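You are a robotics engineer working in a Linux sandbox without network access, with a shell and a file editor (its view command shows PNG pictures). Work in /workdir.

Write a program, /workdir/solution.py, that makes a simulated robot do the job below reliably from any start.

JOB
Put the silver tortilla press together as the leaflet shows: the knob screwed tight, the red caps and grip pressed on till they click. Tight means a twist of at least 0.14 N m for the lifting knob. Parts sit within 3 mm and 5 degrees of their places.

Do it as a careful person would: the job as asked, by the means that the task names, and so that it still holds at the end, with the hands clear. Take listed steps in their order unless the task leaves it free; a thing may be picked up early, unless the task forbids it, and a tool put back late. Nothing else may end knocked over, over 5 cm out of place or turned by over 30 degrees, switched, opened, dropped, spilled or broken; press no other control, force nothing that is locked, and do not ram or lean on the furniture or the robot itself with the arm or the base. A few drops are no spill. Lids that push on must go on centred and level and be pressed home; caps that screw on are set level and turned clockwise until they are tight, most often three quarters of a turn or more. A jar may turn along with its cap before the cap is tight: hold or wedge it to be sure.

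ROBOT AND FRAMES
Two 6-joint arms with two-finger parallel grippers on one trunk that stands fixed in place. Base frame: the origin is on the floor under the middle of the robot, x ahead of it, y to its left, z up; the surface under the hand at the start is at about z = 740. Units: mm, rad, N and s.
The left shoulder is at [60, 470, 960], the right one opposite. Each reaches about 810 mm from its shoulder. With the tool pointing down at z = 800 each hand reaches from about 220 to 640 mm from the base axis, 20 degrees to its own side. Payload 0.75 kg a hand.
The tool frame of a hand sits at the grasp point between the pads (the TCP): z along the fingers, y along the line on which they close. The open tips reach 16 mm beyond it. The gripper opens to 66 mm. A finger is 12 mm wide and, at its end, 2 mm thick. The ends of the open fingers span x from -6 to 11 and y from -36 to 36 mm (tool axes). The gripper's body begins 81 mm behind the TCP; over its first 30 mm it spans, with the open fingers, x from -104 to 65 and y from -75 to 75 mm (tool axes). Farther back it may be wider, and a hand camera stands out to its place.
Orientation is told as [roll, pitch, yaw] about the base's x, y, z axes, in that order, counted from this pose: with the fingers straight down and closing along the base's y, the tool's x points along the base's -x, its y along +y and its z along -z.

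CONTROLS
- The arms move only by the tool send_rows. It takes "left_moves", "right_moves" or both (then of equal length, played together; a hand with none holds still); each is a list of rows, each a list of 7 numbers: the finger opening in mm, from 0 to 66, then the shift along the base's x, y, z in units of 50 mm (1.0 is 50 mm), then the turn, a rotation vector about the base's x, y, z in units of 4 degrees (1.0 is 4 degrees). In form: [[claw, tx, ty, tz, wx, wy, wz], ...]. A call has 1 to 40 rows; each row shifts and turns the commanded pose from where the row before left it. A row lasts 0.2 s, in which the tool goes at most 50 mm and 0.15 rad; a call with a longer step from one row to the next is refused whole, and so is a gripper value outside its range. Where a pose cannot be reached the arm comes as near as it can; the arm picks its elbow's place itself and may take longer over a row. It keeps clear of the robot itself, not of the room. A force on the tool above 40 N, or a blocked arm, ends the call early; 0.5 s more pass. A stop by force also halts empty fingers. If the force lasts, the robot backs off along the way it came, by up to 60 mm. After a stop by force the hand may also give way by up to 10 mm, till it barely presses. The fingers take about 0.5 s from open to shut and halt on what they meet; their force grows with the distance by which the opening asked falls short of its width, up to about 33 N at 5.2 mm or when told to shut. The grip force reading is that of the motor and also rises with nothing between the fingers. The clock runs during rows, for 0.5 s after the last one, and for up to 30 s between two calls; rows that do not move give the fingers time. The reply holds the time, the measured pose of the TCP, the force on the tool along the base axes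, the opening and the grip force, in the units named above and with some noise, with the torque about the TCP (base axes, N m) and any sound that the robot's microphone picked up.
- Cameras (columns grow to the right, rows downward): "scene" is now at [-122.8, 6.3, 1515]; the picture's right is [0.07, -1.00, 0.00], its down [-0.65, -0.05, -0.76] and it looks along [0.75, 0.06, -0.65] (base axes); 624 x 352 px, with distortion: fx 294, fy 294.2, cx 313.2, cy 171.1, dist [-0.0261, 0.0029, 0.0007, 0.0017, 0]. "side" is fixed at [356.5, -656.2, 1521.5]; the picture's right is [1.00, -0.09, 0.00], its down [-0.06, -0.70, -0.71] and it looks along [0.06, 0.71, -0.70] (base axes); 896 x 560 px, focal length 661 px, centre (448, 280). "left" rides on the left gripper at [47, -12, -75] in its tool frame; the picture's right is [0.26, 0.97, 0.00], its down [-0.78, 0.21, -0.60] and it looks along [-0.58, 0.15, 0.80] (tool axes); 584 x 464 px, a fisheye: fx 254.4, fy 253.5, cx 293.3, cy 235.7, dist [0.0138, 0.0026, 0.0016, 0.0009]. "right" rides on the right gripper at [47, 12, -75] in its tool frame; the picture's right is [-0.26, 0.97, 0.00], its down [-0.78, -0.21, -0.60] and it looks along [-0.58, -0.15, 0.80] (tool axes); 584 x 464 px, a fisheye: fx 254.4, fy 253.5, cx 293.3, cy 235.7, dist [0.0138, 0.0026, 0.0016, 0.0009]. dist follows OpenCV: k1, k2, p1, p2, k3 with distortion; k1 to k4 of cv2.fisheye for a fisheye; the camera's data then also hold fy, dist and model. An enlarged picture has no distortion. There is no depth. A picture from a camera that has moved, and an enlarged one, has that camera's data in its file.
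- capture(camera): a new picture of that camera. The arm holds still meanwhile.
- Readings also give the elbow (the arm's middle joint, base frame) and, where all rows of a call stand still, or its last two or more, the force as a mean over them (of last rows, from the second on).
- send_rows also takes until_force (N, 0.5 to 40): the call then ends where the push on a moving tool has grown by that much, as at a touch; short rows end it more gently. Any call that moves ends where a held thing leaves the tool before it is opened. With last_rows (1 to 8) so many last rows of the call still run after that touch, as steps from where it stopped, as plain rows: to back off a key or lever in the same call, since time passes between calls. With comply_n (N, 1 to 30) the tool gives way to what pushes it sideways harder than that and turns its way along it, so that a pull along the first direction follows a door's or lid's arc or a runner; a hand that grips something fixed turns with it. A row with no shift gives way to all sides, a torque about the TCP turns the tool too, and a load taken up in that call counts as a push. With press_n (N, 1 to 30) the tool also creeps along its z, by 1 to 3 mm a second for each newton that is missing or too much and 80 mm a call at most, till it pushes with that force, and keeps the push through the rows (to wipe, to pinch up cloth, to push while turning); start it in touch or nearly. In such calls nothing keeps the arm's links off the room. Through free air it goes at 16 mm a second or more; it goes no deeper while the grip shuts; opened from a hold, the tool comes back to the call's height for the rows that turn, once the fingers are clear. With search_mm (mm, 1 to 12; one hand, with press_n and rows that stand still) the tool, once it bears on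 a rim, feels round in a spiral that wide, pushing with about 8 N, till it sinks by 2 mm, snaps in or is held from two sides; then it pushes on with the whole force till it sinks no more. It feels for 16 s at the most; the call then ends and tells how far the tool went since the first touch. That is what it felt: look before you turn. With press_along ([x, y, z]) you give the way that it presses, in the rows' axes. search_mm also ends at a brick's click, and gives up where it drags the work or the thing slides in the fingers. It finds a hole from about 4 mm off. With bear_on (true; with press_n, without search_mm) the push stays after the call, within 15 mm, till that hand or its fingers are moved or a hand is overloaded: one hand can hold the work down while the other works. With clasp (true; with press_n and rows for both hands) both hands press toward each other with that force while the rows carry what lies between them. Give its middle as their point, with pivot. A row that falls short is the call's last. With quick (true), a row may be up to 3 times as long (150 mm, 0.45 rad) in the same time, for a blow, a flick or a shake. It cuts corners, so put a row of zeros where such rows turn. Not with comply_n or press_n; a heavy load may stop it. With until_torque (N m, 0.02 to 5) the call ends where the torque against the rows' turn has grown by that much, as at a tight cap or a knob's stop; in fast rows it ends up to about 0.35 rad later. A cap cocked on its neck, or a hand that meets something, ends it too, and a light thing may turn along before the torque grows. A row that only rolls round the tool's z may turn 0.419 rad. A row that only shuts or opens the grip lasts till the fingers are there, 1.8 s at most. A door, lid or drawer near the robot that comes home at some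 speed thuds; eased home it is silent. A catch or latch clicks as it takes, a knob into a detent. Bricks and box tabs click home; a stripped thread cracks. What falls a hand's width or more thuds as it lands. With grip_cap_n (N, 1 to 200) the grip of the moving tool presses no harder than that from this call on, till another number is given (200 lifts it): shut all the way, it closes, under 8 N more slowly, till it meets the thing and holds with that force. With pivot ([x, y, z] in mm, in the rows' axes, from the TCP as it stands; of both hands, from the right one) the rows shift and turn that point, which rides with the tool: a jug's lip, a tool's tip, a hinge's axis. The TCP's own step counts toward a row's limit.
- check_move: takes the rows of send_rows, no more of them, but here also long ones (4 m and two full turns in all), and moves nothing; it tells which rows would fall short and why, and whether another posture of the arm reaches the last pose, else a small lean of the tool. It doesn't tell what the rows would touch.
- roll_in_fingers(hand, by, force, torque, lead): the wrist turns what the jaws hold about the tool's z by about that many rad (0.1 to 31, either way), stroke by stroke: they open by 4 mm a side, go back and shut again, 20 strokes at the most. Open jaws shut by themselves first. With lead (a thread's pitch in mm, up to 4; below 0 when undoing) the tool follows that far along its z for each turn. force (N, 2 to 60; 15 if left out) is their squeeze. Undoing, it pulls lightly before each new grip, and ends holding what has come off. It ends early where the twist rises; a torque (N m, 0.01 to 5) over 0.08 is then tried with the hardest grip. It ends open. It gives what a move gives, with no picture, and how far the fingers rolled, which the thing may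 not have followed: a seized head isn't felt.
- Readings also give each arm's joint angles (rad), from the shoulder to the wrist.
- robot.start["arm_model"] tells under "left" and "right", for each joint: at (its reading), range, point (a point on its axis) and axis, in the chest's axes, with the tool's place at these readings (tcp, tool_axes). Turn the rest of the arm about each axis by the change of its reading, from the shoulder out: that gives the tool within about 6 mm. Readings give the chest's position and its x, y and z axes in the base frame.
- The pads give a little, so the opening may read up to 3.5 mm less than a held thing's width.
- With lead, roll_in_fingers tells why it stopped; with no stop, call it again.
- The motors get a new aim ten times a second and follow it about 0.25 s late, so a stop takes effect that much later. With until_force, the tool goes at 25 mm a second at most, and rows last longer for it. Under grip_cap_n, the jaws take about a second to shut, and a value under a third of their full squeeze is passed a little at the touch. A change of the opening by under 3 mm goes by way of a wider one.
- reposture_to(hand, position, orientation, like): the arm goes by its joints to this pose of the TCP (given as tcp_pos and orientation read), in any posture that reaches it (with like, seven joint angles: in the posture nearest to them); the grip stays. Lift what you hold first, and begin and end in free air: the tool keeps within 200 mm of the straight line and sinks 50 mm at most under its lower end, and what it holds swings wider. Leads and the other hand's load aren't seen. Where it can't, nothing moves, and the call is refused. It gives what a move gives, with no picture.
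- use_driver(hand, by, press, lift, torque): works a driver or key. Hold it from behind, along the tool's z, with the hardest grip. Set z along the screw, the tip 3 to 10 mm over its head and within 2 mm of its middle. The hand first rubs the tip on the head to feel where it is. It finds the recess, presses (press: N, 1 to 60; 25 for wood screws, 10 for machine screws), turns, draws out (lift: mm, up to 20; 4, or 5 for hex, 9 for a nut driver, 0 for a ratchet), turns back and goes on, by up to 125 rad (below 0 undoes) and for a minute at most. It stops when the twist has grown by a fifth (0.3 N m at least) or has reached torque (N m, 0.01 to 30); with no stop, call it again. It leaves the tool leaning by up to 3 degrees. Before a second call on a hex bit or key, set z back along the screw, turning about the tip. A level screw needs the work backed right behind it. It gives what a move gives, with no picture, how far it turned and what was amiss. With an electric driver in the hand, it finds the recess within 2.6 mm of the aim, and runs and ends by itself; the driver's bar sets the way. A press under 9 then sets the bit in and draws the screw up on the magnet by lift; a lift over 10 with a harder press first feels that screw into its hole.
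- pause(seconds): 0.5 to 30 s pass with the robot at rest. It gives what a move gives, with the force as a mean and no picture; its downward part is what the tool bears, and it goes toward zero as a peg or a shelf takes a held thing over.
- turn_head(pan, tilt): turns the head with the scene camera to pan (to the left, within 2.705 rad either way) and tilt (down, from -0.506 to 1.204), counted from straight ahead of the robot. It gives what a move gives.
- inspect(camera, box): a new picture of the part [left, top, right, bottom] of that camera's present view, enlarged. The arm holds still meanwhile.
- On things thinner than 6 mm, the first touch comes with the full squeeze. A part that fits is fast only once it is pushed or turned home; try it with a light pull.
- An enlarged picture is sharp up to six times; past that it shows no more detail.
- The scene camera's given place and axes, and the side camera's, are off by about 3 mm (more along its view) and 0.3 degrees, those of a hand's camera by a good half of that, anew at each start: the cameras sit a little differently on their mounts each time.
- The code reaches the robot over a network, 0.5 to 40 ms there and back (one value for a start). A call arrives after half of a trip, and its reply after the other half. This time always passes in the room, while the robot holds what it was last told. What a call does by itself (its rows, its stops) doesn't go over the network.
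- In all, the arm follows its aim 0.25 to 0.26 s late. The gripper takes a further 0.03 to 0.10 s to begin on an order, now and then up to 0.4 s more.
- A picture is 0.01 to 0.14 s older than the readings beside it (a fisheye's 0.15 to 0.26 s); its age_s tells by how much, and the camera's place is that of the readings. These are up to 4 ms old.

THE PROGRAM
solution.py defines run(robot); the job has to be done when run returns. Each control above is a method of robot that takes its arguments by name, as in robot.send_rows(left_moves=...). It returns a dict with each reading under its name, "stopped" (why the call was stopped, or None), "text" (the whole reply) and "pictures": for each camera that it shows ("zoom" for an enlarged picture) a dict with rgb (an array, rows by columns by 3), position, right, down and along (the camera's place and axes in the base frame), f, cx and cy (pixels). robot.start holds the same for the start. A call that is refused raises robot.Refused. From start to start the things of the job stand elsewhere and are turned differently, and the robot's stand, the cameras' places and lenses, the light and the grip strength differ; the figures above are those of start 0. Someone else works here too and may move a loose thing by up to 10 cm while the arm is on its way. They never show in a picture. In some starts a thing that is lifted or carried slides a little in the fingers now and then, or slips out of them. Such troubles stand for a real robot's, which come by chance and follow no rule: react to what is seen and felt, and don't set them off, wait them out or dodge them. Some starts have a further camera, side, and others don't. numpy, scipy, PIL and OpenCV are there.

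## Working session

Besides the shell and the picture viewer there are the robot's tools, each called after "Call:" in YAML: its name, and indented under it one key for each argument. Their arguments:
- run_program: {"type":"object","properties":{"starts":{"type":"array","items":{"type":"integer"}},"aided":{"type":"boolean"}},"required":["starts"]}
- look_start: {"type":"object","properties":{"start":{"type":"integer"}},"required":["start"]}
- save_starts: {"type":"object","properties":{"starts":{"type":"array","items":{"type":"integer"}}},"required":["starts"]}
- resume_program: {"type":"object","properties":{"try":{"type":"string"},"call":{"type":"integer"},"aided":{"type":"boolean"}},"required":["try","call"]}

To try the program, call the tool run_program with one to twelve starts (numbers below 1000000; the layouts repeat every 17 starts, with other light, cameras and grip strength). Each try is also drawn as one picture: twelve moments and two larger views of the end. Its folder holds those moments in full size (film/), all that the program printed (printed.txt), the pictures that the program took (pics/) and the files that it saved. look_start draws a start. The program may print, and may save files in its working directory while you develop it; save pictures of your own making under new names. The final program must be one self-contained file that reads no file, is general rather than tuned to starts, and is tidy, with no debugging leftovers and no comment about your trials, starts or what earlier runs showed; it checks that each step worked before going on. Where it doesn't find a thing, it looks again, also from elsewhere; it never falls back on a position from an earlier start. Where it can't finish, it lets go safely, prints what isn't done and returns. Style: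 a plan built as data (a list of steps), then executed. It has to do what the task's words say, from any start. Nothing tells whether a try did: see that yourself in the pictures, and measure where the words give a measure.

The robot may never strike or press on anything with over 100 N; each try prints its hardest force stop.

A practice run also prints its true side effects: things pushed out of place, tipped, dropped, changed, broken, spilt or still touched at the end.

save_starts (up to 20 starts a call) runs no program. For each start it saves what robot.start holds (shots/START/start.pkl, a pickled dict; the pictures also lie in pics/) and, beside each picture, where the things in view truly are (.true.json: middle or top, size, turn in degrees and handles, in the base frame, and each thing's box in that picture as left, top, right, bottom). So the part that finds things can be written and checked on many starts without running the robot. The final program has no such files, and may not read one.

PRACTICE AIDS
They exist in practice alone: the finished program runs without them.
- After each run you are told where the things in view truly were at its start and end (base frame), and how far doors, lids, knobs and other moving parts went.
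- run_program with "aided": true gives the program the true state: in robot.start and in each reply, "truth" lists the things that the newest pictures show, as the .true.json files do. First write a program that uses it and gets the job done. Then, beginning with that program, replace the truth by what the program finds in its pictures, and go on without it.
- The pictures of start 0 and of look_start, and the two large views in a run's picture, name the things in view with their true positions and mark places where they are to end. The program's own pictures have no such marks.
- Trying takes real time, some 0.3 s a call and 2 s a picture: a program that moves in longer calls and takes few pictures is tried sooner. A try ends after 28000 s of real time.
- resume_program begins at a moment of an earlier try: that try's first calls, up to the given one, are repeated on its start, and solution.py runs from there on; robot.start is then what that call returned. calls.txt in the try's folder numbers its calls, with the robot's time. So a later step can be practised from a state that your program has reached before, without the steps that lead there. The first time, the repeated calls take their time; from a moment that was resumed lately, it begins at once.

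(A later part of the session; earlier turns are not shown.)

```bash
cd /workdir && cat src/k_fit.py src/k_haul.py; cat dev/hook.py dev/mk.sh dev/ld.py
```

```text
class Frame:
    """A pose in its parent's frame, which a fit may change within a spread (mm and rad, its own axes)."""

    def __init__(self, T, spread=None, parent=None, solid=None):
        self.T, self.start, self.parent, self.solid = T.copy(), T.copy(), parent, solid
        self.spread = None if spread is None else np.repeat(spread, 6 // len(spread)).astype(float)
        self.score = self.count = 0.0

    @property
    def world(self):
        return self.T if self.parent is None else self.parent.world @ self.T

    def loose(self):
        above = [] if self.parent is None else self.parent.loose()
        return above + ([] if self.spread is None else [self])

    def moved(self):
        d = inv(self.start) @ self.T
        return np.r_[d[:3, 3], rotvec(d[:3, :3])]


def visible_edges(view, camera, body, blockers):
    """The body's edge points that the view shows: (points, tangents, outward normals, weights) in the camera."""
    eye = camera.world[:3, 3]
    T = body.world
    e = body.solid.outline(apply(inv(T), eye))
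    M = inv(camera.world) @ T
    q = apply(M, e[:, :3])
    e = e[(e[:, 9] > 0) & (q[:, 2] > 8) & view.inside(view.pixels(q), 4)]
    if body.solid.tone != 'any':
        e = e[np.abs(e[:, 6:9]).sum(1) + (e[:, 9] > 0.99) > 0]
    for other in [body] + [b for b in blockers if b is not body]:
        back = inv(other.world)
        if len(e):
            e = e[~other.solid.hides(apply(back @ T, e[:, :3]), apply(back, eye))]
    return apply(M, e[:, :3]), e[:, 3:6] @ M[:3, :3].T, e[:, 6:9] @ M[:3, :3].T, e[:, 9]


class Match:
    """Picture edges found across the edges of one body in one view."""

    def __init__(self, view, camera, body, blockers, reach):
        self.view, self.camera, self.body = view, camera, body
        q, t, out, self.weight = visible_edges(view, camera, body, blockers)
        self.local = apply(inv(body.world) @ camera.world, q)
        if not len(q):
            return
        self.uv = view.pixels(q)
        along = unit(view.pixels(q + 0.2 * t) - self.uv)
        self.normal = along[:, ::-1] * (1, -1)
        facing = np.sign(((view.pixels(q + 0.2 * out) - self.uv) * self.normal).sum(1))
        self.scale = view.f[0] / np.median(np.linalg.norm(q, axis=1))
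        step = max(0.6, reach * self.scale / 9)
        level = int(np.clip(np.log2(step) + 0.3, 0, 3))
        s = np.arange(-24, 25) * step
        image = view.level(level, body.solid.tone)
        centre = self.uv[:, None] + s[:, None] * self.normal[:, None]
        gap = max(1.5, step) * along[:, None]
        lanes = [view.sample(image, (centre + k * gap) / 2 ** level).reshape(len(q), len(s), -1) for k in (-1, 0, 1)]
        mean = sum(lanes) / 3
        slope = (mean[:, 2:] - mean[:, :-2]) / (2 * step / 2 ** level)
        g = np.linalg.norm(slope, axis=-1)
        crossing = np.linalg.norm(lanes[2] - lanes[0], axis=-1)[:, 1:-1] / (2 * max(1.5, step) / 2 ** level)
        clean = np.maximum(g - 1.2 * crossing, 0)
        if body.solid.tone != 'any':
            clean *= slope[..., 0] * facing[:, None] <= 0
        lo, mid, hi = g[:, :-2], g[:, 1:-1], g[:, 2:]
        peak = (mid > lo) & (mid >= hi)
        clean = clean[:, 1:-1] ** 2
        self.strength = peak * clean / (clean + 16.0)
        self.offset = s[2:-2] + step * np.clip(0.5 * (lo - hi) / np.minimum(lo - 2 * mid + hi, -1e-6), -0.5, 0.5)
        best = np.argsort(-self.strength, axis=1)[:, :10]
        self.strength, self.offset = (np.take_along_axis(a, best, 1) for a in (self.strength, self.offset))

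    def gaps(self):
        """The points in the camera, their pixels, and how far from each the picture's edges lie."""
        q = apply(inv(self.camera.world) @ self.body.world, self.local)
        uv = self.view.pixels(q)
        return q, uv, self.offset - ((uv - self.uv) * self.normal).sum(1)[:, None]

    def pull(self, reach):
        """For each point, the pixels to its likely edge and the trust in them."""
        q, uv, gap = self.gaps()
        sigma = max(reach * self.scale, 0.9)
        a = self.strength * np.exp(-0.5 * (gap / sigma) ** 2)
        total = a.sum(1) + 1e-9
        slope = np.stack([((self.view.pixels(q + 0.05 * e) - uv) * self.normal).sum(1) / 0.05 for e in (X, Y, Z)], 1)
        return (a * gap).sum(1) / total, self.weight * total / (total + 0.25), slope, sigma, a.max(1)

    def rows(self, slope, frames):
        p = apply(self.body.world, self.local)
        slope = slope @ self.camera.world[:3, :3].T
        J = np.zeros((len(p), 6 * len(frames)))
        for sign, chain in ((1, self.body.loose()), (-1, self.camera.loose())):
            for f in chain:
                T, i = f.world, 6 * frames.index(f)
                s = slope @ T[:3, :3]
                J[:, i:i + 6] += sign * np.hstack([s, np.cross(apply(inv(T), p), s)])
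        return J


def adjust(matches, frames, reach, sure=False):
    """A few steps of least squares, in which a frame far beyond its spread pulls back no harder. sure: the matches
    count in full however far off they are."""
    spread = np.concatenate([np.maximum(f.spread, 1e-5) for f in frames] + [[]])
    for _ in range(4 if frames else 0):
        moved = np.concatenate([f.moved() for f in frames])
        prior = spread ** -2.0 / np.where(spread > 1e-4, np.maximum(np.abs(moved) / (1.5 * spread), 1), 1)
        H, g = np.diag(prior), -prior * moved
        for m in matches:
            gap, trust, slope, sigma, _ = m.pull(reach)
            J = m.rows(slope, frames)
            w = trust / (2.0 * (min(sigma, 3.0) if sure else sigma)) ** 2
            H += (J.T * w) @ J
            g += (J.T * w) @ gap
        for f, d in zip(frames, (1.0 if sure else 1.3) * np.linalg.solve(H, g).reshape(-1, 6)):
            f.T = f.T @ pose(rot(d[3:]), d[:3])


def loose_frames(shots, bodies):
    return list(dict.fromkeys(f for x in list(bodies) + [c for _, c in shots] for f in x.loose()))


def fit(shots, bodies, blockers=(), reach=6.0, finest=0.25):
    """Moves the loose frames till the bodies' edges lie on those of the (view, camera) shots; scores each body."""
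    blockers = list(bodies) + list(blockers)
    while True:
        matches = [m for m in (Match(v, c, b, blockers, reach) for v, c in shots for b in bodies) if len(m.local)]
        adjust(matches, loose_frames(shots, bodies), reach)
        if reach <= finest:
            break
        reach = max(reach * 0.55, finest)
    for m in matches:
        m.count, m.hits = m.weight.sum(), m.weight @ m.pull(1.3 * reach)[4]
    for b in bodies:
        b.count = sum(m.count for m in matches if m.body is b)
        b.score = sum(m.hits for m in matches if m.body is b) / (b.count + 3)
    return matches


def sweep_scores(view, camera, body, blockers, shifts, level, most=160):
    """How well the body's edges lie on the picture's for each of its shifts in the room."""
    q, t, out, weight = (a[::len(a) // most + 1] for a in visible_edges(view, camera, body, blockers))
    if len(q) < 8:
        return np.zeros(len(shifts))
    uv = view.pixels(q)
    normal = (view.pixels(q + 0.2 * t) - uv)[:, ::-1] * (1, -1)
    normal *= np.where(((view.pixels(q + 0.2 * out) - uv) * normal).sum(1) < 0, -1, 1)[:, None]
    way = np.rint(np.arctan2(normal[:, 1], normal[:, 0]) * 8 / np.pi).astype(int) % 16
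    maps = view.edge_maps(level, body.solid.tone)
    uv = np.rint(view.pixels(q + (shifts @ camera.world[:3, :3])[:, None]) / 2 ** level).astype(int)
    u, v = np.clip(uv[..., 0], 0, maps.shape[2] - 1), np.clip(uv[..., 1], 0, maps.shape[1] - 1)
    return maps[way, v, u] @ weight / (weight.sum() + 3)


def grid(u, v, span, step):
    a = np.arange(-int(span / step + 0.5), int(span / step + 0.5) + 1) * step
    return (a[:, None, None] * u + a[None, :, None] * v).reshape(-1, 3)


def swung(body, w):
    """A stand-in for the body, turned about its parent by a rotation vector."""
    pivot = body.parent.world
    return Frame(pose(rot(w) @ pivot[:3, :3], pivot[:3, 3]) @ body.T, solid=body.solid)


def seek(view, camera, body, blockers, span, turns):
    """Looks for the body within span mm of its pose, and swung by one of the turns; gives the best match.

    One that the camera's own hand carries can only have slid between the pads."""
    eye, pivot, carried = Frame(camera.world), body.parent.world, camera.parent in body.loose()
    sight = apply(body.world, body.solid.centre) - eye.T[:3, 3]
    scale = view.f[0] / max(norm(sight), 40)
    level = int(np.clip(np.log2(min(span / 10, body.solid.radius / 7) * scale) + 0.3, 0, 2))
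    step = 1.4 * 2 ** level / scale
    if carried:
        shifts = grid(pivot[:3, 0], pivot[:3, 2] / 2, span, step / 1.5)
    else:
        deep = min(span / 2, 0.07 * norm(sight))
        depths = range(-2, 3) if span > 2.5 * deep else range(-1, 2)
        shifts = np.vstack([grid(*across(unit(sight)), span, step) + k * deep * unit(sight) for k in depths])
    blockers, found, tried, best = [b for b in blockers if b is not body], [], [], None
    for w in turns:
        trial = swung(body, w)
        scores = sweep_scores(view, eye, trial, blockers, shifts, level)
        scores -= 0.02 * (shifts ** 2).sum(1) / span ** 2 + 0.1 * w @ w
        for _ in range(8):
            i = scores.argmax()
            found.append((scores[i], shifted(trial.T, shifts[i])))
            scores[np.linalg.norm(shifts - shifts[i], axis=1) < 2.5 * step] = -1
    for _, T in sorted(found, key=lambda x: -x[0]):
        marks = view.pixels(apply(inv(eye.T) @ T, body.kind.points[::8]))
        if all(np.linalg.norm(marks - other, axis=1).mean() > 1.2 * step * scale for other in tried):
            tried.append(marks)
            loose = Frame(T @ inv(body.T), body.parent.spread) if carried else \
                Frame(pose(None, apply(T, body.solid.centre)), (8.0, 0.06))
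            for m in fit([(view, eye)], [Frame(inv(loose.T) @ T, parent=loose, solid=body.solid)], blockers, 1.5 * step, 0.4):
                best = m if best is None or m.body.score > best.body.score else best
            if len(tried) == 12 or best is not None and best.body.score > 1.05 * body.kind.score:
                break
    return best


def track(shots, bodies, blockers, sought, span):
    """Like fit, from a poorer guess: some bodies are first sought in each picture by itself.

    sought: for each of them, the turns to try in the picture of the hand that carries it, and those for any other."""
    matches, frames = [], loose_frames(shots, bodies)
    for carried in (True, False):
        for view, camera, body in [(v, c, b) for v, c in shots for b in sought if (c.parent in b.loose()) == carried]:
            m = seek(view, camera, body, list(bodies) + list(blockers), 18.0 if carried else span, sought[body][not carried])
            if m is not None and m.body.score > 0.36 and m.count > 15:
                m.strength *= (np.abs(m.gaps()[2]) < 1.8) * min(1, (m.body.score / 0.6) ** 4)
                m.body, m.camera = body, camera
                matches.append(m)
        for reach in (span, span / 2, span / 4, 3.0, 1.5):
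            adjust(matches, frames, reach, sure=True)
    return fit(shots, bodies, blockers, 1.6)
CORNERS = np.array([(x, y, 0.0) for x in (-24, 24) for y in (-123, 123)])
WORKSPACE = np.array([(x, y, 0.0) for x in (-150, 150) for y in (-135, 150)])
MOST_WRING = 760.0


def station_cost(hands, T, obstacles, lifters, spare=1.0):
    """How awkward it is to build the press with the base at T. lifters: the hands that can fetch the upper plate."""
    cost = 0.0
    for seat in (HINGE_PIN, PIVOT_PIN, KNOB_SEAT, UPPER_SEAT, HINGE_CAP, PIVOT_CAP, GRIP_SEAT, LOWER_SEAT, LEVER_SEAT):
        holds = seat_holds(lifters if seat is UPPER_SEAT else hands, seat, T, obstacles, spare)
        if not holds:
            return np.inf
        cost += cheapest(holds.values()).cost
    return cost


def stations(hands, base, obstacles, beside, lifters, count=6):
    """Some good poses for the base at the front of the bench, each with its cost; beside: what stays till it is there."""
    room, options, found = hands[0].room, [], []
    for yaw in (90, -90):
        for x in range(335, 460, 15):
            for y in range(-75, 116, 19):
                T = room.standing(shifted(turn(yaw), (x, y, 0)))
                if np.abs(room.inward(apply(T, FEET)) + 8).min() > 13 \
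                        and gap_to(as_spheres(base.points(T) + 16 * Z, 14), obstacles + beside, 1.0) > 0:
                    burden = min(h.chain.leverage(T @ UPPER_SEAT.T @ g.T) for h in lifters for g in UPPER.grasps[:14])
                    effort = 60 * norm(rotvec(T[:3, :3] @ base.T[:3, :3].T)) + abs(y - base.T[1, 3]) / 5
                    options.append((effort + max(burden, 490) + abs(y) / 3 + x / 4, T))
    for _, T in sorted(options, key=lambda option: option[0]):
        cost = station_cost(hands, T, obstacles, lifters)
        if cost < np.inf:
            found.append((cost, T))
        if len(found) == count:
            break
    return sorted(found, key=lambda option: option[0])


def plan_view(T):
    """A pose as seen from above: its place and its x axis, as complex numbers."""
    return T[0, 3] + 1j * T[1, 3], np.exp(1j * np.arctan2(T[1, 0], T[0, 0]))


class Hauls:
    """Ways to draw the base between poses by one of its forks, which goes straight, flat or with that end raised."""

    def __init__(self, hands, a, b, end, raised):
        self.end, self.raised, self.room = end, raised, hands[0].room
        share, fork = np.linspace(0, 1, 17)[:, None], 1j * end * FORK
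        swing, move = np.angle(b[1] / a[1]), b[0] - a[0] + fork * (b[1] - a[1])
        self.axis = a[1] * np.exp(1j * share * swing)
        hitch = a[0] + fork * a[1] + share * move
        self.middle = hitch - fork * self.axis
        pole, spread, friction = (166, 56, 6.0) if raised else (110, 79, 9.0)
        slip = move / (1j * end * self.axis) - 1j * pole * swing
        share = friction / (np.hypot(np.abs(slip), spread * swing) + 1e-6)
        self.force, self.wring = share * slip * 1j * end * self.axis, share * (spread ** 2 * swing - pole * slip.imag)
        wring = np.abs(self.wring).max(0)
        out = np.min([np.abs(hitch - complex(*h.chain.shoulder[:2])).max(0) for h in hands], 0)
        self.cost = 2 + 3 * raised + (np.abs(move) + 60 * np.abs(swing)) / 150 + (wring / 500) ** 4 + np.maximum(out - 560, 0) / 30
        for part in [p for p in self.room.parts if p.kind is not BASE]:
            d = (complex(*part.middle[:2]) - self.middle) / self.axis
            in_the_way = np.hypot(d.real, np.maximum(np.abs(d.imag) - 40, 0)).min(0) < 100 + min(part.solid.radius, 80)
            self.cost += in_the_way * (1.5 + max(0, part.middle[0] - 600) / 15)
        self.cost[(wring > MOST_WRING) | (hitch.real.min(0) < 215) | (out > (600 if raised else 700)) | self.catch()] = np.inf

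    def inward(self, points):
        p = self.middle[..., None] + self.axis[..., None] * (points[:, 0] + 1j * points[:, 1])
        return self.room.inward(np.stack([p.real, p.imag, 0 * p.real], -1))

    def catch(self):
        """Whether a foot, or a fork whose feet are both off the board, would run against the board's edge."""
        feet = self.inward(FEET)
        low = np.tile(np.maximum(feet[..., :2], feet[..., 2:]) < 0, 2)
        down = (FEET[:, 1] * self.end < 0) | (not self.raised)

        def meets(inward, off):
            least = np.minimum.accumulate(inward)
            return (down & (least < off) & (inward - least > 6) & (inward > -10)).any((0, 2))

        return meets(feet + 9, 8) | meets(np.where(low, self.inward(CORNERS), 30), 0)


class Haul:
    """One of those ways, with the hold for it if there is one."""

    def __init__(self, hauls, i, hands, base, obstacles):
        self.room, self.end, self.raised, self.cost = hauls.room, hauls.end, hauls.raised, hauls.cost[i]
        self.force, self.wring, self.hold = hauls.force[:, i], hauls.wring[:, i], None
        self.poses = [pose(rot(Z * np.angle(a)), (p.real, p.imag, 0)) for p, a in zip(hauls.middle[:, i], hauls.axis[:, i])]
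        start, *poses = [self.room.standing(self.poses[0])] + [self.stance(T) for T in self.poses[2::2]]
        if any(gap_to(as_spheres(base.points(T) + 28 * Z, 10), obstacles, 1.0) < 0 for T in poses):
            return
        grasps = [g for g in BASE.hauls if g.T[1, 3] * self.end > 0]
        options = dict(roll=0.2, reach=LIFT_REACH + 20 if self.raised else np.inf)
        holds = all_holds(hands, grasps, BASE, poses[-1], 0 * Z, obstacles + [(inv(poses[-1]), base.solid)], **options)
        for hold in sorted(holds.values(), key=lambda h: h.cost - abs(h.grasp.slant) / 60):
            hand, first = hold.hand, best_hold(hold.hand, hold.grasp, BASE, start, 0 * Z, obstacles, **options)
            if first and hand.straight([T @ hold.T for T in poses], 40.0, hand.posture(start @ hold.T)) \
                    and all(best_hold(hand, hold.grasp, BASE, T, 0 * Z, obstacles, **options) for T in poses[1:-1:2]):
                self.hold, self.spheres = first, np.vstack([first.spheres, hold.spheres])
                return

    def stance(self, T):
        """The base's pose on the way."""
        if not self.raised:
            return self.room.standing(T)
        heel = self.room.on_floor(apply(T, FEET[FEET[:, 1] * self.end < 0]), 7.0).mean(0)
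        tilt = self.end * np.arcsin((BOARD_TOP + 5 - heel[2]) / 112)
        return pose(T[:3, :3] @ rot(X * tilt), heel) @ pose(None, 56 * self.end * Y)


def plan_hauls(hands, base, station, obstacles):
    """One haul that ends at the station, or two with a stop in between; none if no such way is found."""
    a, b = plan_view(base.T), plan_view(station)
    places = (a[0] + b[0]) / 2 + grid(X, Y, 200, 20.0)[:, :2] @ (1, 1j)
    turns = np.sqrt(a[1] / b[1]) * b[1] * np.exp(1j * np.radians(np.arange(-60, 61, 10)))
    stops = np.r_[b[0], np.repeat(places, len(turns))], np.r_[b[1], np.tile(turns, len(places))]
    modes = [(end, raised) for end in (1, -1) for raised in (False, True)]
    legs = [[Hauls(hands, *ends, *mode) for mode in modes] for ends in ((a, stops), (stops, b))]
    first, second = (np.array([hauls.cost for hauls in leg]) for leg in legs)
    second[:, 0] = 0
    second[:, np.abs(legs[0][0].inward(FEET)[-1] + 8).min(1) < 10] += 4
    cost = first[:, None] + second
    for _ in range(60):
        j, k, i = np.unravel_index(cost.argmin(), cost.shape)
        if cost[j, k, i] == np.inf:
            break
        alike = (np.abs(stops[0] - stops[0][i]) < 35) & (np.abs(stops[1] - stops[1][i]) < 0.25)
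        hauls = [Haul(legs[0][j], i, hands, base, obstacles)]
        if hauls[0].hold is None:
            cost[j, :, alike] = np.inf
            continue
        hauls += [Haul(legs[1][k], i, hands, base, obstacles)] if i else []
        if hauls[-1].hold is not None:
            return hauls
        cost[:, k, alike] = np.inf
    return []
import io, os, pickle, sys, time, traceback
np.set_printoptions(precision=1, suppress=True, linewidth=200)
DEV = dict(calls=0, clock=0.0, truth={}, shots=0, t0=time.time(), job=None)
os.makedirs('ov', exist_ok=True)
def log(*a):
    with open('log.txt', 'a') as f: print(f"[{DEV['calls']} {DEV['clock']:.0f}/{time.time() - DEV['t0']:.0f}]", *a, file=f)
def fm(v, n=1): return '(' + ' '.join(f'{x:.{n}f}' for x in np.ravel(v)) + ')'
def six(T): return fm(np.r_[T[:3, 3], np.degrees(rotvec(T[:3, :3]))])
def where(T):
    tilt = np.degrees(np.arccos(np.clip(T[2, 2], -1, 1))); a = T[:3, 2] if 45 < tilt < 135 else T[:3, 0]
    return f'({T[0,3]:.0f},{T[1,3]:.0f},{T[2,3]:.0f} y{np.degrees(np.arctan2(a[1], a[0])):.0f} t{tilt:.0f})'
class Counted:
    def __init__(s, r): s.r, s.start, s.Refused = r, r.start, r.Refused
    def __getattr__(s, name):
        def call(**k):
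            DEV['calls'] += 1
            if time.time() - DEV['t0'] > MOST_TIME: raise KeyboardInterrupt
            r = getattr(s.r, name)(**k)
            DEV['clock'] = r.get('clock', DEV['clock'])
            if r.get('truth'): DEV['truth'] = r['truth']
            if r.get('stopped') or r.get('heard') or 'out of reach' in r['text']:
                log('  !', name, 'stopped:', r.get('stopped'), 'heard:', r.get('heard'), 'OOR' * ('out of reach' in r['text']))
            with open('calls.pk', 'ab') as f:
                pickle.dump((DEV['calls'], name, k, {a: b for a, b in r.items() if a not in ('pictures', 'arm_model')}), f)
            return r
        return call
def shared():
    d = {}
    for n, v in list(globals().items()):
        if isinstance(v, (type, Kind, Seat, Solid)) and not n.startswith('_'): d[n] = v
        if isinstance(v, Kind):
            d[n + '.solid'] = v.solid
            d.update({f'{n}.g{i}': g for i, g in enumerate(list(v.grasps) + list(v.hauls))})
    return {n: v for n, v in d.items() if not isinstance(v, type) or v.__module__ == Job.__module__}
def dumps(job):
    ids = {id(v): n for n, v in shared().items()}; ids[id(DEV['job'].robot)] = 'robot'
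    class P(pickle.Pickler):
        def persistent_id(s, o): return 'none' if isinstance(o, View) else ids.get(id(o))
        def reducer_override(s, o):
            if type(o).__module__ == Job.__module__ and not isinstance(o, type): return object.__new__, (type(o),), o.__dict__
            return NotImplemented
    for h in DEV['job'].hands: h.reply = {k: v for k, v in h.reply.items() if k not in ('pictures', 'arm_model')}
    b = io.BytesIO(); P(b).dump(job)
    return b.getvalue()
def save_state(job, i):
    pickle.dump((i, dumps(job)), open(f"st_{DEV['calls']}.pkl", 'wb'))
def load_state(robot, blob):
    d = dict(shared(), robot=robot, none=None)
    class U(pickle.Unpickler):
        def persistent_load(s, n): return d[n]
    job = U(io.BytesIO(blob)).load()
    j = job if isinstance(job, Job) else job[0]
    j.head.tiles = []
    for t in j.room.fixed + [s for h in j.hands for s in h.shapes()]: t.solid.cones = [c if len(c) == 5 else (*c, 50.0) for c in t.solid.cones]
    return job
def overlay(shots, bodies, blockers):
    ims = []
    for view, camera in shots:
        im = cv2.resize(view.rgb[..., ::-1], None, fx=2, fy=2, interpolation=cv2.INTER_CUBIC)
        for b in bodies:
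            q = visible_edges(view, camera, b, list(bodies) + blockers)[0]
            for u, v in view.pixels(q) * 2 + 0.5: cv2.circle(im, (int(u * 4), int(v * 4)), 4, (0, 255, 0) if b.parent is None or isinstance(b.parent, Part) else (0, 255, 255), -1, 8, 2)
        ims.append(im)
    DEV['shots'] += 1
    cv2.imwrite(f"ov/{DEV['calls']:04d}.jpg", np.hstack(ims), [cv2.IMWRITE_JPEG_QUALITY, 80])
_align = align
def align(shots, hands, parts, span, floor):
    room = hands[0].room
    bodies = [p for p in room.parts if any(p.root is q.root for q in parts)]
    rel = [[inv(h.now) @ p.world for p in parts] for h in hands]
    blob = dumps((DEV['job'], [({k: x for k, x in v.__dict__.items() if k != 'levels'}, c) for v, c in shots], hands, parts, span))
    quality = _align(shots, hands, parts, span, floor); ok = quality >= floor
    if not ok or len(hands) > 1 and span > NEAR or any(p.kind is LEVER for p in parts) or min(p.score / p.kind.score for p in parts) < 0.8:
        open(f"lk_{DEV['calls']}_{span:.0f}.pk", 'wb').write(blob)
    moved = ' '.join(fm(apply(inv(hands[0].now) @ p.world, p.solid.centre) - apply(r, p.solid.centre)) for p, r in zip(parts, rel[0]))
    log('   look', ''.join(h.side[0] for h in hands), f'{span:.0f}', 'ok' if ok else 'FAIL', ' '.join(f'{p.name[:5]}:{p.score:.2f}/{p.count:.0f}' for p in bodies), moved,
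        'tool', ' '.join(six(h.tool.T) for h in hands), *(['held', six(h.held.T @ h.grasp.T)] for h in hands[:1] if h.held is not None and False),
        ''.join(' slip' + six(h.held.T @ h.grasp.T) for h in hands if h.held is not None))
    overlay(shots, bodies, hands[0].shapes() + hands[0].other.shapes())
    return quality
def traced(owner, name, before=None, after=None):
    old = owner[name] if isinstance(owner, dict) else getattr(owner, name)
    def new(*a, **k):
        if before: log(before(*a, **k))
        r = old(*a, **k)
        if after: log(after(*a, **k))
        return r
    owner.__setitem__(name, new) if isinstance(owner, dict) else setattr(owner, name, new)
G = globals()
traced(G, 'take', lambda h, p, hold: f' take {h.side} {p.name} {where(p.world)} s{hold.grasp.slant} c{hold.cost:.1f}',
       lambda h, p, hold: f'  pinched w{h.width:.1f} off {six(inv(p.world @ hold.T) @ h.now)}')
traced(G, 'put', lambda h, T: f' put {where(T)}')
traced(G, 'draw', lambda h, poses, f: f' draw to {where(poses[-1])}', lambda h, poses, f: f'  drawn {where(h.held.world)}')
traced(G, 'haul_base', lambda j, h, d: f' haul e{h.end} raised {h.raised} w{np.abs(h.wring).max():.0f} to {where(h.poses[-1])}', lambda j, h, d: f'  hauled {where(j.base.T)}')
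traced(Job, 'survey', None, lambda j: ' survey ' + ' '.join(f'{p.name[:5]}{where(p.world)}' for p in [j.base] + j.loose()) + f' drift {fm(j.room.drift)}')
traced(Fitting, 'steer', None, lambda s, p, *a, **k: f'  steer {fm(p)} -> {fm(s.error())}')
traced(Fitting, 'push', None, lambda s, p, *a, **k: f'  push {fm(p)} -> {fm(s.error())}')
traced(Fitting, 'look', None, lambda s, *a: f'    error {fm(s.error())} mid {fm(s.error(s.part.solid.centre))} base {where(s.job.base.T)}')
traced(Fitting, 'squeeze', None, lambda s, f, **k: f'  squeeze {f} -> {fm(s.error())} {s.job.room.latched}')
traced(Fitting, 'leave', None, lambda s: '  left; misfits ' + ' '.join(f'{p.name[:5]}{fm(misfit(p))}' for p in s.job.room.parts if p.seat not in (None, BASE_SEAT) and isinstance(p.parent, Part)))
traced(G, 'straighten', lambda h, p, hold: f' straighten {h.side} {p.name} s{hold.grasp.slant} c{hold.cost:.1f}')
traced(G, 'rummage', None, lambda s, l, b: f'    lever y {l.parent.T[1, 3] + FORK:.1f} yaw {np.degrees(rotvec(l.parent.T[:3, :3])[2]):.1f}')
traced(Job, 'look_over', None, lambda j, *a: '  over; misfits ' + ' '.join(f'{p.name[:5]}{fm(misfit(p))}' for p in j.room.parts if p.seat not in (None, BASE_SEAT)))
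traced(Hand, 'roll', None, lambda h, a, *b, **k: f'  roll {a:.2f} -> {h.q[5] * h.chain.sign:.2f} twist {h.twist:.2f} w{h.width:.1f}')
_recover = Job.recover
def recover(job):
    e = sys.exc_info()
    if e[1]:
        log('TROUBLE', e[1], '@', ' '.join(f.name for f in traceback.extract_tb(e[2])[1:] if f.name != 'new'))
        open(f"tr_{DEV['calls']}.pk", 'wb').write(dumps(job))
        print(f"[{DEV['calls']}]", str(e[1])[:80]); DEV['troubles'] = DEV.get('troubles', 0) + 1
        if DEV['troubles'] > MOST_TROUBLES: raise KeyboardInterrupt
    _recover(job)
Job.recover = recover
MOST_TROUBLES, LAST_STEP, MOST_TIME = 6, 99, 4200
def run(robot):
    robot = Counted(robot)
    first, job = (STATE[0], load_state(robot, STATE[1])) if 'STATE' in G else (0, Job(robot))
    DEV['job'] = job
    try:
        for i, (name, step, seat) in list(enumerate(PLAN))[first:LAST_STEP + 1]:
            log('STEP', i, name); save_state(job, i)
            reason = carry_through(job, step, seat, fresh=i == 0)
            if reason is not None:
                return print('FAILED', name, reason)
        save_state(job, i + 1)
        job.recover()
        print('DONE', f"real {time.time() - DEV['t0']:.0f}")
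    except KeyboardInterrupt: print('gave up at', name)
    except Exception: log(traceback.format_exc()); print('CRASH', traceback.format_exc()[-120:])
#!/bin/bash
# mk.sh [dev files...]: builds solution.py from src (+ dev hooks if any file is given)
cd /workdir && python3 - "$@" <<'P'
import sys,os
mods='geom cam solid fit kin arm parts kinds room hand find look plan haul job steps'.split()
t='\n\n'.join(open(f'src/k_{m}.py').read() for m in mods if os.path.exists(f'src/k_{m}.py'))
for f in sys.argv[1:]:
    if f.endswith('.pkl'):
        import base64; t+='\nimport base64\nSTATE=pickle.loads(base64.b64decode(%r))\n'%base64.b64encode(open(f,'rb').read())
    else: t+='\n\n'+open(f).read()
open('solution.py','w').write(t)
P
python3 -m py_compile solution.py
"""helpers: load(run, call) -> job from a saved state"""
import sys,os
_argv=sys.argv; sys.argv=sys.argv[:1]
os.environ['OMP_NUM_THREADS']='1'
for m in 'geom cam solid fit kin arm parts kinds room hand find look plan haul job steps'.split():
    exec(compile(open(f'/workdir/src/k_{m}.py').read(),f'/workdir/src/k_{m}.py','exec'))
os.makedirs('/tmp/w',exist_ok=True); os.chdir('/tmp/w'); exec(open('/workdir/dev/hook.py').read()); sys.argv=_argv
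def calls(run):
    f=open(f'/workdir/runs/{run}/calls.pk','rb'); out={}
    while True:
        try: n,*r=pickle.load(f); out[n]=r
        except EOFError: return out
def load(run,call): return load_state(None,pickle.load(open(f'/workdir/runs/{run}/st_{call}.pkl','rb'))[1])
import json
def picture(run,name):
    d=json.load(open(f'/workdir/runs/{run}/pics/{name}.json')); d['rgb']=cv2.imread(f'/workdir/runs/{run}/pics/{name}.png')[...,::-1].copy(); return d
def draw_on(view,bodies,blockers=(),camera=None,k=1.0):
    im=cv2.resize(view.rgb[...,::-1],None,fx=k,fy=k)
    for b in bodies:
        for u,v in view.pixels(visible_edges(view,camera or Frame(view.T),b,list(blockers))[0])*k+(k-1)/2: cv2.circle(im,(int(u*4),int(v*4)),4,(0,255,0),-1,8,2)
    return im
def look_state(run,name):
    job,shots,hands,parts,span=load_state(None,open(f'/workdir/runs/{run}/{name}.pk','rb').read()); DEV['job']=job; out=[]
    for d,c in shots:
        v=object.__new__(View); v.__dict__.update(d); v.levels={}; out.append((v,c))
    return job,out,hands,parts,span
def crop_on(view,camera,bodies,blockers,point,half=60,k=5):
    im=draw_on(view,bodies,blockers,camera,k); u,v=(view.pixels(apply(inv(camera.world),point))*k).astype(int); h=half*k
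    return cv2.copyMakeBorder(im,h,h,h,h,0)[v:v+2*h,u:u+2*h]
```

```bash
cd /workdir && cat dev/fake.py dev/stress.py; dev/mk.sh dev/hook.py && python -c "import solution" && (nohup sh -c 'python dev/fake.py 0 1 2 3 4 5 6 7 8' > /tmp/f1.txt 2>&1 &) ; (nohup sh -c 'python dev/fake.py 9 10 11 12 13 14 15 16' > /tmp/f2.txt 2>&1 &)
```

```text
"""Kinematic dry run: python3 dev/fake.py N..."""
import sys,pickle,time,os,traceback
os.environ['OMP_NUM_THREADS']='1'
for m in 'geom cam solid fit kin arm parts kinds room hand find look plan haul job steps'.split():
    exec(compile(open(f'/workdir/src/k_{m}.py').read(),f'/workdir/src/k_{m}.py','exec'))
np.set_printoptions(precision=0,suppress=True,linewidth=200)
def where(T):
    tilt=np.degrees(np.arccos(np.clip(T[2,2],-1,1))); a=T[:3,2] if 45<tilt<135 else T[:3,0]
    return f'({T[0,3]:.0f},{T[1,3]:.0f},{np.degrees(np.arctan2(a[1],a[0])):.0f}'+(f' t{tilt:.0f})' if tilt>15 else ')')
class Robot:
    class Refused(Exception): pass
    def __init__(s,n):
        s.n=n; s.lay=pickle.load(open(f'/workdir/dev/lay/{n}.pkl','rb')); st=pickle.load(open(f'/workdir/shots/{n}/start.pkl','rb'))
        s.q={k:np.delete(st[k+'_joint angles'],2) for k in('left','right')}; s.ch={k:Chain(k) for k in s.q}; s.w={k:66. for k in s.q}
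        s.T={k:s.ch[k].forward(s.q[k]) for k in s.q}; s.clock=0; s.turned=0; s.looks=0
        s.start=dict(s.reply(),pictures=st['pictures'])
    def reply(s,stopped=None,heard=None,tw=0):
        r=dict(stopped=stopped,text='',heard=heard)
        for k in s.q:
            T=s.T[k]; r.update({k+'_tcp_pos':T[:3,3].copy(),k+'_orientation':Rotation.from_matrix(T[:3,:3]@DOWN).as_euler('xyz'),k+'_joint angles':np.insert(s.q[k],2,0),k+'_wrist_torque':-tw*T[:3,2],k+'_gripper_width':s.w[k]})
        return r
    def reposture_to(s,**k): return s.reply()
    def capture(s,camera): return dict(s.reply(),pictures=s.start['pictures'])
    def pause(s,seconds): s.clock+=seconds; return s.reply()
    def send_rows(s,left_moves=None,right_moves=None,until_torque=None,**o):
        heard=None
        for k,rows,h in zip(('left','right'),(left_moves,right_moves),JOB.hands):
            if rows is None: continue
            assert len(rows)<=40
            s.clock+=.2*len(rows)+.5
            s.q[k]=h.aim.copy(); s.T[k]=s.ch[k].forward(s.q[k]); s.w[k]=rows[-1][0] or h.grasp.width
            if norm(h.exert)>8 and left_moves and right_moves: heard='snap'
        if until_torque: s.turned+=1
        return s.reply('torque' if until_torque and s.turned>7 else None,heard,0.3*(s.turned>7))
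BAND*=0
def look(hands,parts,span=NEAR):
    hands[0].robot.looks+=len(hands); hands[0].robot.clock+=.5
    for p in hands[0].room.parts:
        p.score=0.8
        if isinstance(p.parent,Part) and p.seat: p.T=p.seat.T
def check_stance(*a): pass
def survey(job):
    job.go_home()
    if not job.base.found:
        job.room.lay_out(job.robot.lay[0])
        for p,(n,T) in zip(job.room.parts,job.robot.lay[1]): p.T,p.found=T,True
Job.survey=survey
_init=Job.__init__
def init(s,r):
    global JOB; JOB=s; _init(s,r)
Job.__init__=init
OUT=[]
def say(t): OUT.append(t)
_pick,_put,_own,_leave,_ct,_rec,_draw,_rel=pick,put,own,Fitting.leave,carry_through,Job.recover,draw,release
def own(h,p,hold): say(f'\n   {h.side[0].upper()} {p.name[:5]}{where(p.world)} s{hold.grasp.slant} c{hold.cost:.1f}'); _own(h,p,hold)
def draw(h,poses,f): _draw(h,poses,f); say(f' drag{where(h.held.world)}'+'^'*bool(h.exert[2]>5))
def put(h,T): say(f' ->{where(T)}'); _put(h,T)
def leave(s): say(f' =>c{s.hold.cost:.1f}'+(f' rho{s.hand.chain.leverage(s.hand.now):.0f}' if s.part.kind is UPPER else '')+' w'*(len(s.eyes)>1)); _leave(s)
Fitting.leave=leave
_push=Fitting.push
Fitting.push=lambda s,p,roll=0.: _push(s,(p[0],p[1],max(p[2],0)),roll)
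Arm.band=lambda s,q: np.zeros(6)
_ins=Fitting.insert
Fitting.insert=lambda s,d: (_ins(s,d),s.push((0,0,0)))
_chk=check
def _check(job,seat):
    l=job.seated(LEVER_SEAT); l.T=l.T@pose(rot(Z*0.03)); _lt=lies_true; n=[0]
    def once(p,a): n[0]+=1; return n[0]>1
    globals()['lies_true']=once
    try: _chk(job,seat)
    finally: globals()['lies_true']=_lt
PLAN[-1]=(PLAN[-1][0],_check,PLAN[-1][2])
_str=straighten
def straighten(h,p,hold): say(f' [{h.side[0]} {p.name} y{hold.grasp.T[1,3]:.0f} s{hold.grasp.slant} c{hold.cost:.1f}]'); _str(h,p,hold)
def rec(s):
    if sys.exc_info()[1]:
        say('\n !!! '+str(sys.exc_info()[1])+' @ '+' '.join(f'{f.name}:{f.lineno}' for f in traceback.extract_tb(sys.exc_info()[2])[1:]))
        pickle.dump([(p.world,p.seat and SEATS.index(p.seat)) for p in s.room.parts]+[(h.q,h.width,h.claw) for h in s.hands],open(f'/tmp/fail{s.robot.n}.pkl','wb'))
        raise SystemExit
    _rec(s)
Job.recover=rec
def failed(n):
    job=Job(Robot(n)); job.survey(); st=pickle.load(open(f'/tmp/fail{n}.pkl','rb'))
    for p,(T,i) in zip(job.room.parts,st): p.T,p.seat=T,None if i is None else SEATS[i]
    for p in job.room.parts:
        if p.seat not in (None,BASE_SEAT): p.attach(job.seated(p.seat.on))
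    for h,(q,w,c) in zip(job.hands,st[-2:]): job.robot.q[h.side]=q; job.robot.T[h.side]=h.chain.forward(q); job.robot.w[h.side]=w; h.claw=c
    for h in job.hands: h.read(job.robot.reply()); h.rest()
    return job
if __name__=='__main__':
  for n in map(int,sys.argv[1:]):
    r=Robot(n); t0=time.time(); del OUT[:]
    try: run(r)
    except SystemExit: pass
    except Exception: say(traceback.format_exc())
    print(f'== {n}: cpu {time.time()-t0:.0f} sim {r.clock:.0f} looks {r.looks}',''.join(OUT).replace('\n   ',' | '),flush=True)
"""stress.py a b: dry runs on disturbed layouts, seeds a..b"""
import sys; _a=sys.argv[1:]; sys.argv=sys.argv[:1]; __name__='x'
exec(open('/workdir/dev/fake.py').read())
def survey(job):
    job.go_home()
    if not job.base.found:
        room=job.room; room.lay_out(job.robot.lay[0])
        for p,(n,T) in zip(room.parts,job.robot.lay[1]): p.T,p.found=T,True
        room.shift(np.r_[RNG.normal(size=2)*4,0])
        for p in RNG.choice([p for p in room.parts if not room.in_holder(p.kind,p.T)],2,replace=False):
            for _ in range(200):
                a=RNG.uniform(0,6.3); d=RNG.uniform(40,100)*vec(np.cos(a),np.sin(a),0)
                T=shifted(pose(rot(Z*RNG.normal()*0.2)@p.T[:3,:3],p.T[:3,3]),d); pts=p.points(T)
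                z0=room.on_floor(p.middle)[2]; inw=room.inward(pts)
                if p.kind is BASE: T=room.standing(T); ok=np.abs(room.inward(apply(T,FEET))).min()>10
                else:
                    ok=inw.min()>0 or inw.max()<-3; T=shifted(T,Z*((BOARD_TOP if inw.min()>0 else TABLE)-z0))
                m=apply(T,p.solid.centre)
                if ok and m[0]<max(p.middle[0],640) and m[0]>280 and gap_to(as_spheres(p.points(T)+20*Z,12),room.obstacles(p))>0:
                    say(f'[moved {p.name} {where(p.T)}->{where(T)}]'); p.T=T; break
Job.survey=survey
def release(hand,T):
    k=hand.held.kind; yaw=RNG.normal()*(0.1 if k is UPPER else 0.04)
    _rel(hand,shifted(pose(rot(Z*yaw)@T[:3,:3],T[:3,3]),np.r_[RNG.normal(size=2)*2.5,RNG.normal()*0.7]))
for seed in range(int(_a[0]),int(_a[1])):
    RNG=np.random.default_rng(seed); r=Robot(seed%17); r.n=seed; t0=time.time(); del OUT[:]
    try: run(r)
    except SystemExit: pass
    except Exception: say(traceback.format_exc())
    print(f'== {seed} ({seed%17}): cpu {time.time()-t0:.0f} sim {r.clock:.0f} looks {r.looks}',''.join(OUT).replace('\n   ',' | '),flush=True)
```

```bash
cd /workdir && ls runs | tail -20; for s in 48 35; do echo == $s; grep -E 'STEP|TROUBLE|OOR' runs/044_start$s/log.txt | cut -c1-200; done; cat dev/s.sh dev/l.sh dev/show.py
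```

```text
043_start13
043_start2
043_start3
043_start4
043_start5
043_start6
043_start8
043_start9
044_start34
044_start35
044_start36
044_start37
044_start41
044_start42
044_start43
044_start45
044_start47
044_start48
044_start49
044_start50
== 48
[4 2/6] STEP 0 set the base where both hands reach it
[58 115/520] TROUBLE the cap is not where it should be @ bring_near park hop pick take approach look
[245 340/996] STEP 1 lay the lower plate on the base
[302 402/1104] STEP 2 lay the upper plate between the low ears
[369 479/1269] STEP 3 push a pin through the hinge
[418 542/1392] STEP 4 press a cap on the hinge pin
[486 619/1556] STEP 5 set the knob on its stud
[547 699/1675] STEP 6 screw the knob tight
[639 891/1963] STEP 7 centre the upper plate
[646 904/1981] STEP 8 lay the lever between the tall ears
[663 941/2020]   ! send_rows stopped: None heard: None OOR
[664 941/2020] TROUBLE the right hand fell short (out of reach) @ lay_lever bring come_in call_other watch go travel carry_out
[746 1114/2441] TROUBLE the lever is not where it should be @ lay_lever bring fetch clear park picks glance look
[832 1354/2916] TROUBLE the lever is nowhere to be seen @ survey
[913 1581/3307] TROUBLE the lever is not where it should be @ lay_lever bring fetch picks glance look
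[996 1813/3680] TROUBLE the lever is not where it should be @ lay_lever bring fetch picks glance look
[1082 2069/4080] TROUBLE the lever is nowhere to be seen @ survey
== 35
[4 2/5] STEP 0 set the base where both hands reach it
[312 466/1215] STEP 1 lay the lower plate on the base
[350 514/1304] STEP 2 lay the upper plate between the low ears
[354 527/1320] TROUBLE the upper plate is not where it should be @ lay_plate bring fetch pick take approach look
[446 634/1572] STEP 3 push a pin through the hinge
[490 690/1672] STEP 4 press a cap on the hinge pin
[503 712/1697] TROUBLE the right fingers shut to 0 mm, not 22 @ press_on bring fetch pick take pinch
[593 805/1889] STEP 5 set the knob on its stud
[626 846/1951] STEP 6 screw the knob tight
[707 1016/2132] STEP 7 centre the upper plate
[713 1028/2151] STEP 8 lay the lever between the tall ears
[728 1066/2210]   ! send_rows stopped: None heard: None OOR
[729 1067/2211] TROUBLE the right hand fell short (out of reach) @ lay_lever bring come_in call_other watch go travel carry_out
[811 1244/2650] TROUBLE the lever is not where it should be @ lay_lever bring fetch picks glance look
[882 1396/2943] TROUBLE the lever is not where it should be @ lay_lever bring fetch picks glance look
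[953 1563/3252] TROUBLE the lever is not where it should be @ lay_lever bring fetch picks glance look
[1024 1718/3531] TROUBLE the lever is not where it should be @ lay_lever bring fetch picks glance look
#!/bin/bash
# s.sh RUN_startS a b : very compact log on one line
dev/l.sh $1 $2 $3 ${4:-130} | grep -v -E 'look [lr]+ 3 ok' | cut -d' ' -f1,3- | sed 's/ base ([^)]*)//; s/:\([0-9.]*\)\/[0-9]*/\1/g; s/\[//; s/ -> />/' | tr '\n' ';'; echo
#!/bin/bash
# l.sh RUN_START from to [width]: log lines between two call numbers, compact
awk -v a=$2 -v b=$3 '{n=substr($1,2)+0} n>=a && n<=b' /workdir/runs/$1/log.txt | sed 's/ tool ([^)]*)\( ([^)]*)\)\?//; s/  */ /g; s/-0\.0/0/g; s/\.0\b//g' | cut -c1-${4:-170}
exec(open('/workdir/dev/ld.py').read())
np.set_printoptions(precision=1,suppress=True,linewidth=200)
def show(run,a,b):
    c=calls(run); print(run)
    for n in range(a,b):
        name,k,r=c[n]
        for s in ('left','right'):
          if s+'_tcp_pos' in r and (s+'_moves' in k or k.get('hand')==s):
            rows=np.array(k.get(s+'_moves',[[0]*7]))
            print(n,s[0],name[:5],len(rows),round(rows[-1,0]),(rows[:,1:4].sum(0)*50).round(1),'pos',np.array(r[s+'_tcp_pos']),'F',np.array(r[s+'_contact_force']),'w',r[s+'_gripper_width'],(np.array(r[s+'_orientation'])*57.3).round(), r['stopped'] and r['stopped'][:40] or '')
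    return c
if __name__=='__main__':
    c=show(sys.argv[1],int(sys.argv[2]),int(sys.argv[3]))
    for n in sys.argv[4:]: print(c[int(n)][2]['text'][:500])
```

```bash
cd /workdir && python dev/show.py 044_start48 655 665 663; python dev/show.py 044_start35 722 730 728; python dev/show.py 044_start50 1022 1030 1027; dev/l.sh 044_start48 660 760 260
```

```text
044_start48
656 l send_ 4 36 [  1.   -5.3 -20.9] pos [498.  396.2 777.8] F [-5.   0.6  1.5] w 36.2 [ -1. -15. -87.] 
657 l send_ 2 36 [-4.8  3.8 -3.3] pos [497.1 396.9 776.5] F [ 1.3 -0.2  2.4] w 36.2 [ -1. -15. -88.] 
658 l send_ 1 0 [0. 0. 0.] pos [497.5 397.3 776.2] F [ 2.2 -0.2  5.6] w 13.3 [ -1. -15. -88.] 
659 l send_ 6 0 [ 8.4 -0.7 65.1] pos [496.  399.5 820.4] F [-1.4 -0.4 -4.9] w 13.3 [ -1. -15. -88.] 
662 l send_ 15 0 [-231.3 -460.9   41.9] pos [275.6 -60.6 876.6] F [-1.2  5.6 -0.8] w 13.3 [  1. -20.   3.] 
663 r send_ 34 44 [-156.7  439.5 -118. ] pos [  -8.1  -29.7 1111.7] F [ 2.8 -5.9 -0.9] w 43.4 [-44.  69. 140.] 
044_start35
722 l send_ 4 36 [ -0.   -6.2 -19.7] pos [495.3 484.6 778.3] F [1.5 0.8 0.9] w 36.0 [ -1. -16. -87.] 
723 l send_ 1 0 [0. 0. 0.] pos [495.1 484.4 778. ] F [0.1 0.5 6.4] w 13.3 [ -1. -16. -87.] 
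724 l send_ 6 0 [ 8.   1.  65.2] pos [493.8 482.9 821.6] F [ 0.2  0.1 -4.8] w 13.3 [ -1. -16. -87.] 
727 l send_ 17 0 [-238.4 -539.3   41.7] pos [263.3 -51.  876.4] F [-2.   8.3 -1.8] w 13.3 [ -0. -22.   1.] 
728 r send_ 34 44 [-164.   445.3 -109.2] pos [ -27.4  -42.5 1153.6] F [ 3.9 -5.5 -2. ] w 44.4 [-64.  63. 122.] 
729 r repos 1 0 [0 0 0] pos [ -28.   -41.8 1151.5] F [ 1.2 -1.5  0.8] w 44.4 [-63.  63. 122.] 
clock: 1066.0
left_tcp_pos: [263.2, -53.3, 876.4]
left_orientation: [-0.009, -0.382, 0.019]
left_contact_force: [-0.6, 4.0, -0.7]
left_wrist_torque: [0.06, 0.11, 0.03]
left_gripper_width: 13.3
left_gripper_force: 33.2
left_joint angles: [1.33, 0.752, 0.0, 1.077, -0.393, 1.241, 1.461]
left_elbow: [119.0, 229.0, 1137.7]
right_tcp_pos: [-27.4, -42.5, 1153.6]
right_orientation: [-1.114, 1.093, 2.124]
right_contact_force: [3.9, -5.5, -2.0]
right_wrist_torque: [0.05, 0.08, 0.18]
right_gripper_width: 4
044_start50
1022 r send_ 2 0 [-2.7  0.4 -1.4] pos [195.2 -97.5 817.2] F [ 0.1 -1.9 -2.4] w 20.7 [ 54. -32.  52.] 
[661 925/2000] look l 3 ok lever:0.60/104 (0.3 0.1 -1) slip(0.3 0.4 -1 0.4 0 0.1)
[663 941/2020] ! send_rows stopped: None heard: None OOR
[664 941/2020] TROUBLE the right hand fell short (out of reach) @ lay_lever bring come_in call_other watch go travel carry_out
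[665 946/2025] put (340,293,751 y150 t1)
[669 954/2033] look l 3 ok lever:0.60/111 (0 -0.4 -3.1) slip(0.9 0.5 -2.8 0.4 -1.3 0.7)
[676 961/2040] look l 32 ok lever:0.66/130 (-1.4 0.5 -1.5) 
[743 1110/2435] survey base(367,-55,746 y-90 t6) lever(393,-346,750 y-3 t1) pin(342,213,744 y-90 t84) grip(417,349,752 y18 t1) cap(353,-250,739 y30 t1) drift (-1.4 -0.1 0)
[746 1114/2441] look r 32 FAIL lever:0.09/158 (0 0 0) 
[746 1114/2441] TROUBLE the lever is not where it should be @ lay_lever bring fetch clear park picks glance lookTraceback (most recent call last):
  File "/workdir/dev/show.py", line 13, in <module>
    c=show(sys.argv[1],int(sys.argv[2]),int(sys.argv[3]))
  File "/workdir/dev/show.py", line 6, in show
    name,k,r=c[n]
             ~^^^
KeyError: 664
Traceback (most recent call last):
  File "/workdir/dev/show.py", line 13, in <module>
    c=show(sys.argv[1],int(sys.argv[2]),int(sys.argv[3]))
  File "/workdir/dev/show.py", line 6, in show
    name,k,r=c[n]
             ~^^^
KeyError: 1023
```

```bash
cd /workdir && ls runs/044_start48/pics | awk -F_ '$1>=676 && $1<=690' | grep png | head -20; ls runs/044_start48/pics | grep png | wc -l; ls runs/044_start48/pics | grep png | sed -n '1,3p'; grep -n -E '^(67[6-9]|68[0-9]) ' runs/044_start48/calls.txt | cut -c1-160; cat dev/mont.py
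```

```text
686_left.png
482
000_left.png
000_right.png
000_scene.png
676:676 964.1 s send_rows
677:677 965.1 s turn_head
678:678 965.1 s capture
679:679 965.2 s inspect
680:680 966.4 s inspect
681:681 966.9 s inspect
682:682 967.4 s inspect
683:683 967.9 s inspect
684:684 968.0 s inspect
685:685 968.0 s inspect
686:686 968.0 s inspect
687:687 968.0 s inspect
688:688 968.0 s inspect
689:689 992.3 s inspect
import cv2,sys,numpy as np
def mont(files,out,cols=2,w=896,label=True):
    ims=[]
    for f in files:
        i=cv2.imread(f) if isinstance(f,str) else f
        i=cv2.resize(i,(w,int(w*i.shape[0]/i.shape[1])),interpolation=cv2.INTER_AREA if i.shape[1]>w else cv2.INTER_CUBIC)
        if label and isinstance(f,str): cv2.putText(i,'/'.join(f.split('/')[-3:]).replace('pics/',''),(4,14),0,0.45,(0,255,255),1)
        ims.append(i)
    H=max(i.shape[0] for i in ims)
    ims=[np.pad(i,((0,H-i.shape[0]),(0,0),(0,0))) for i in ims]
    while len(ims)%cols: ims.append(ims[0]*0)
    cv2.imwrite(out,np.vstack([np.hstack(ims[k:k+cols]) for k in range(0,len(ims),cols)]))
if __name__=='__main__':
    mont(sys.argv[3:],'/workdir/pics/a.png',int(sys.argv[1]),int(sys.argv[2]))
```

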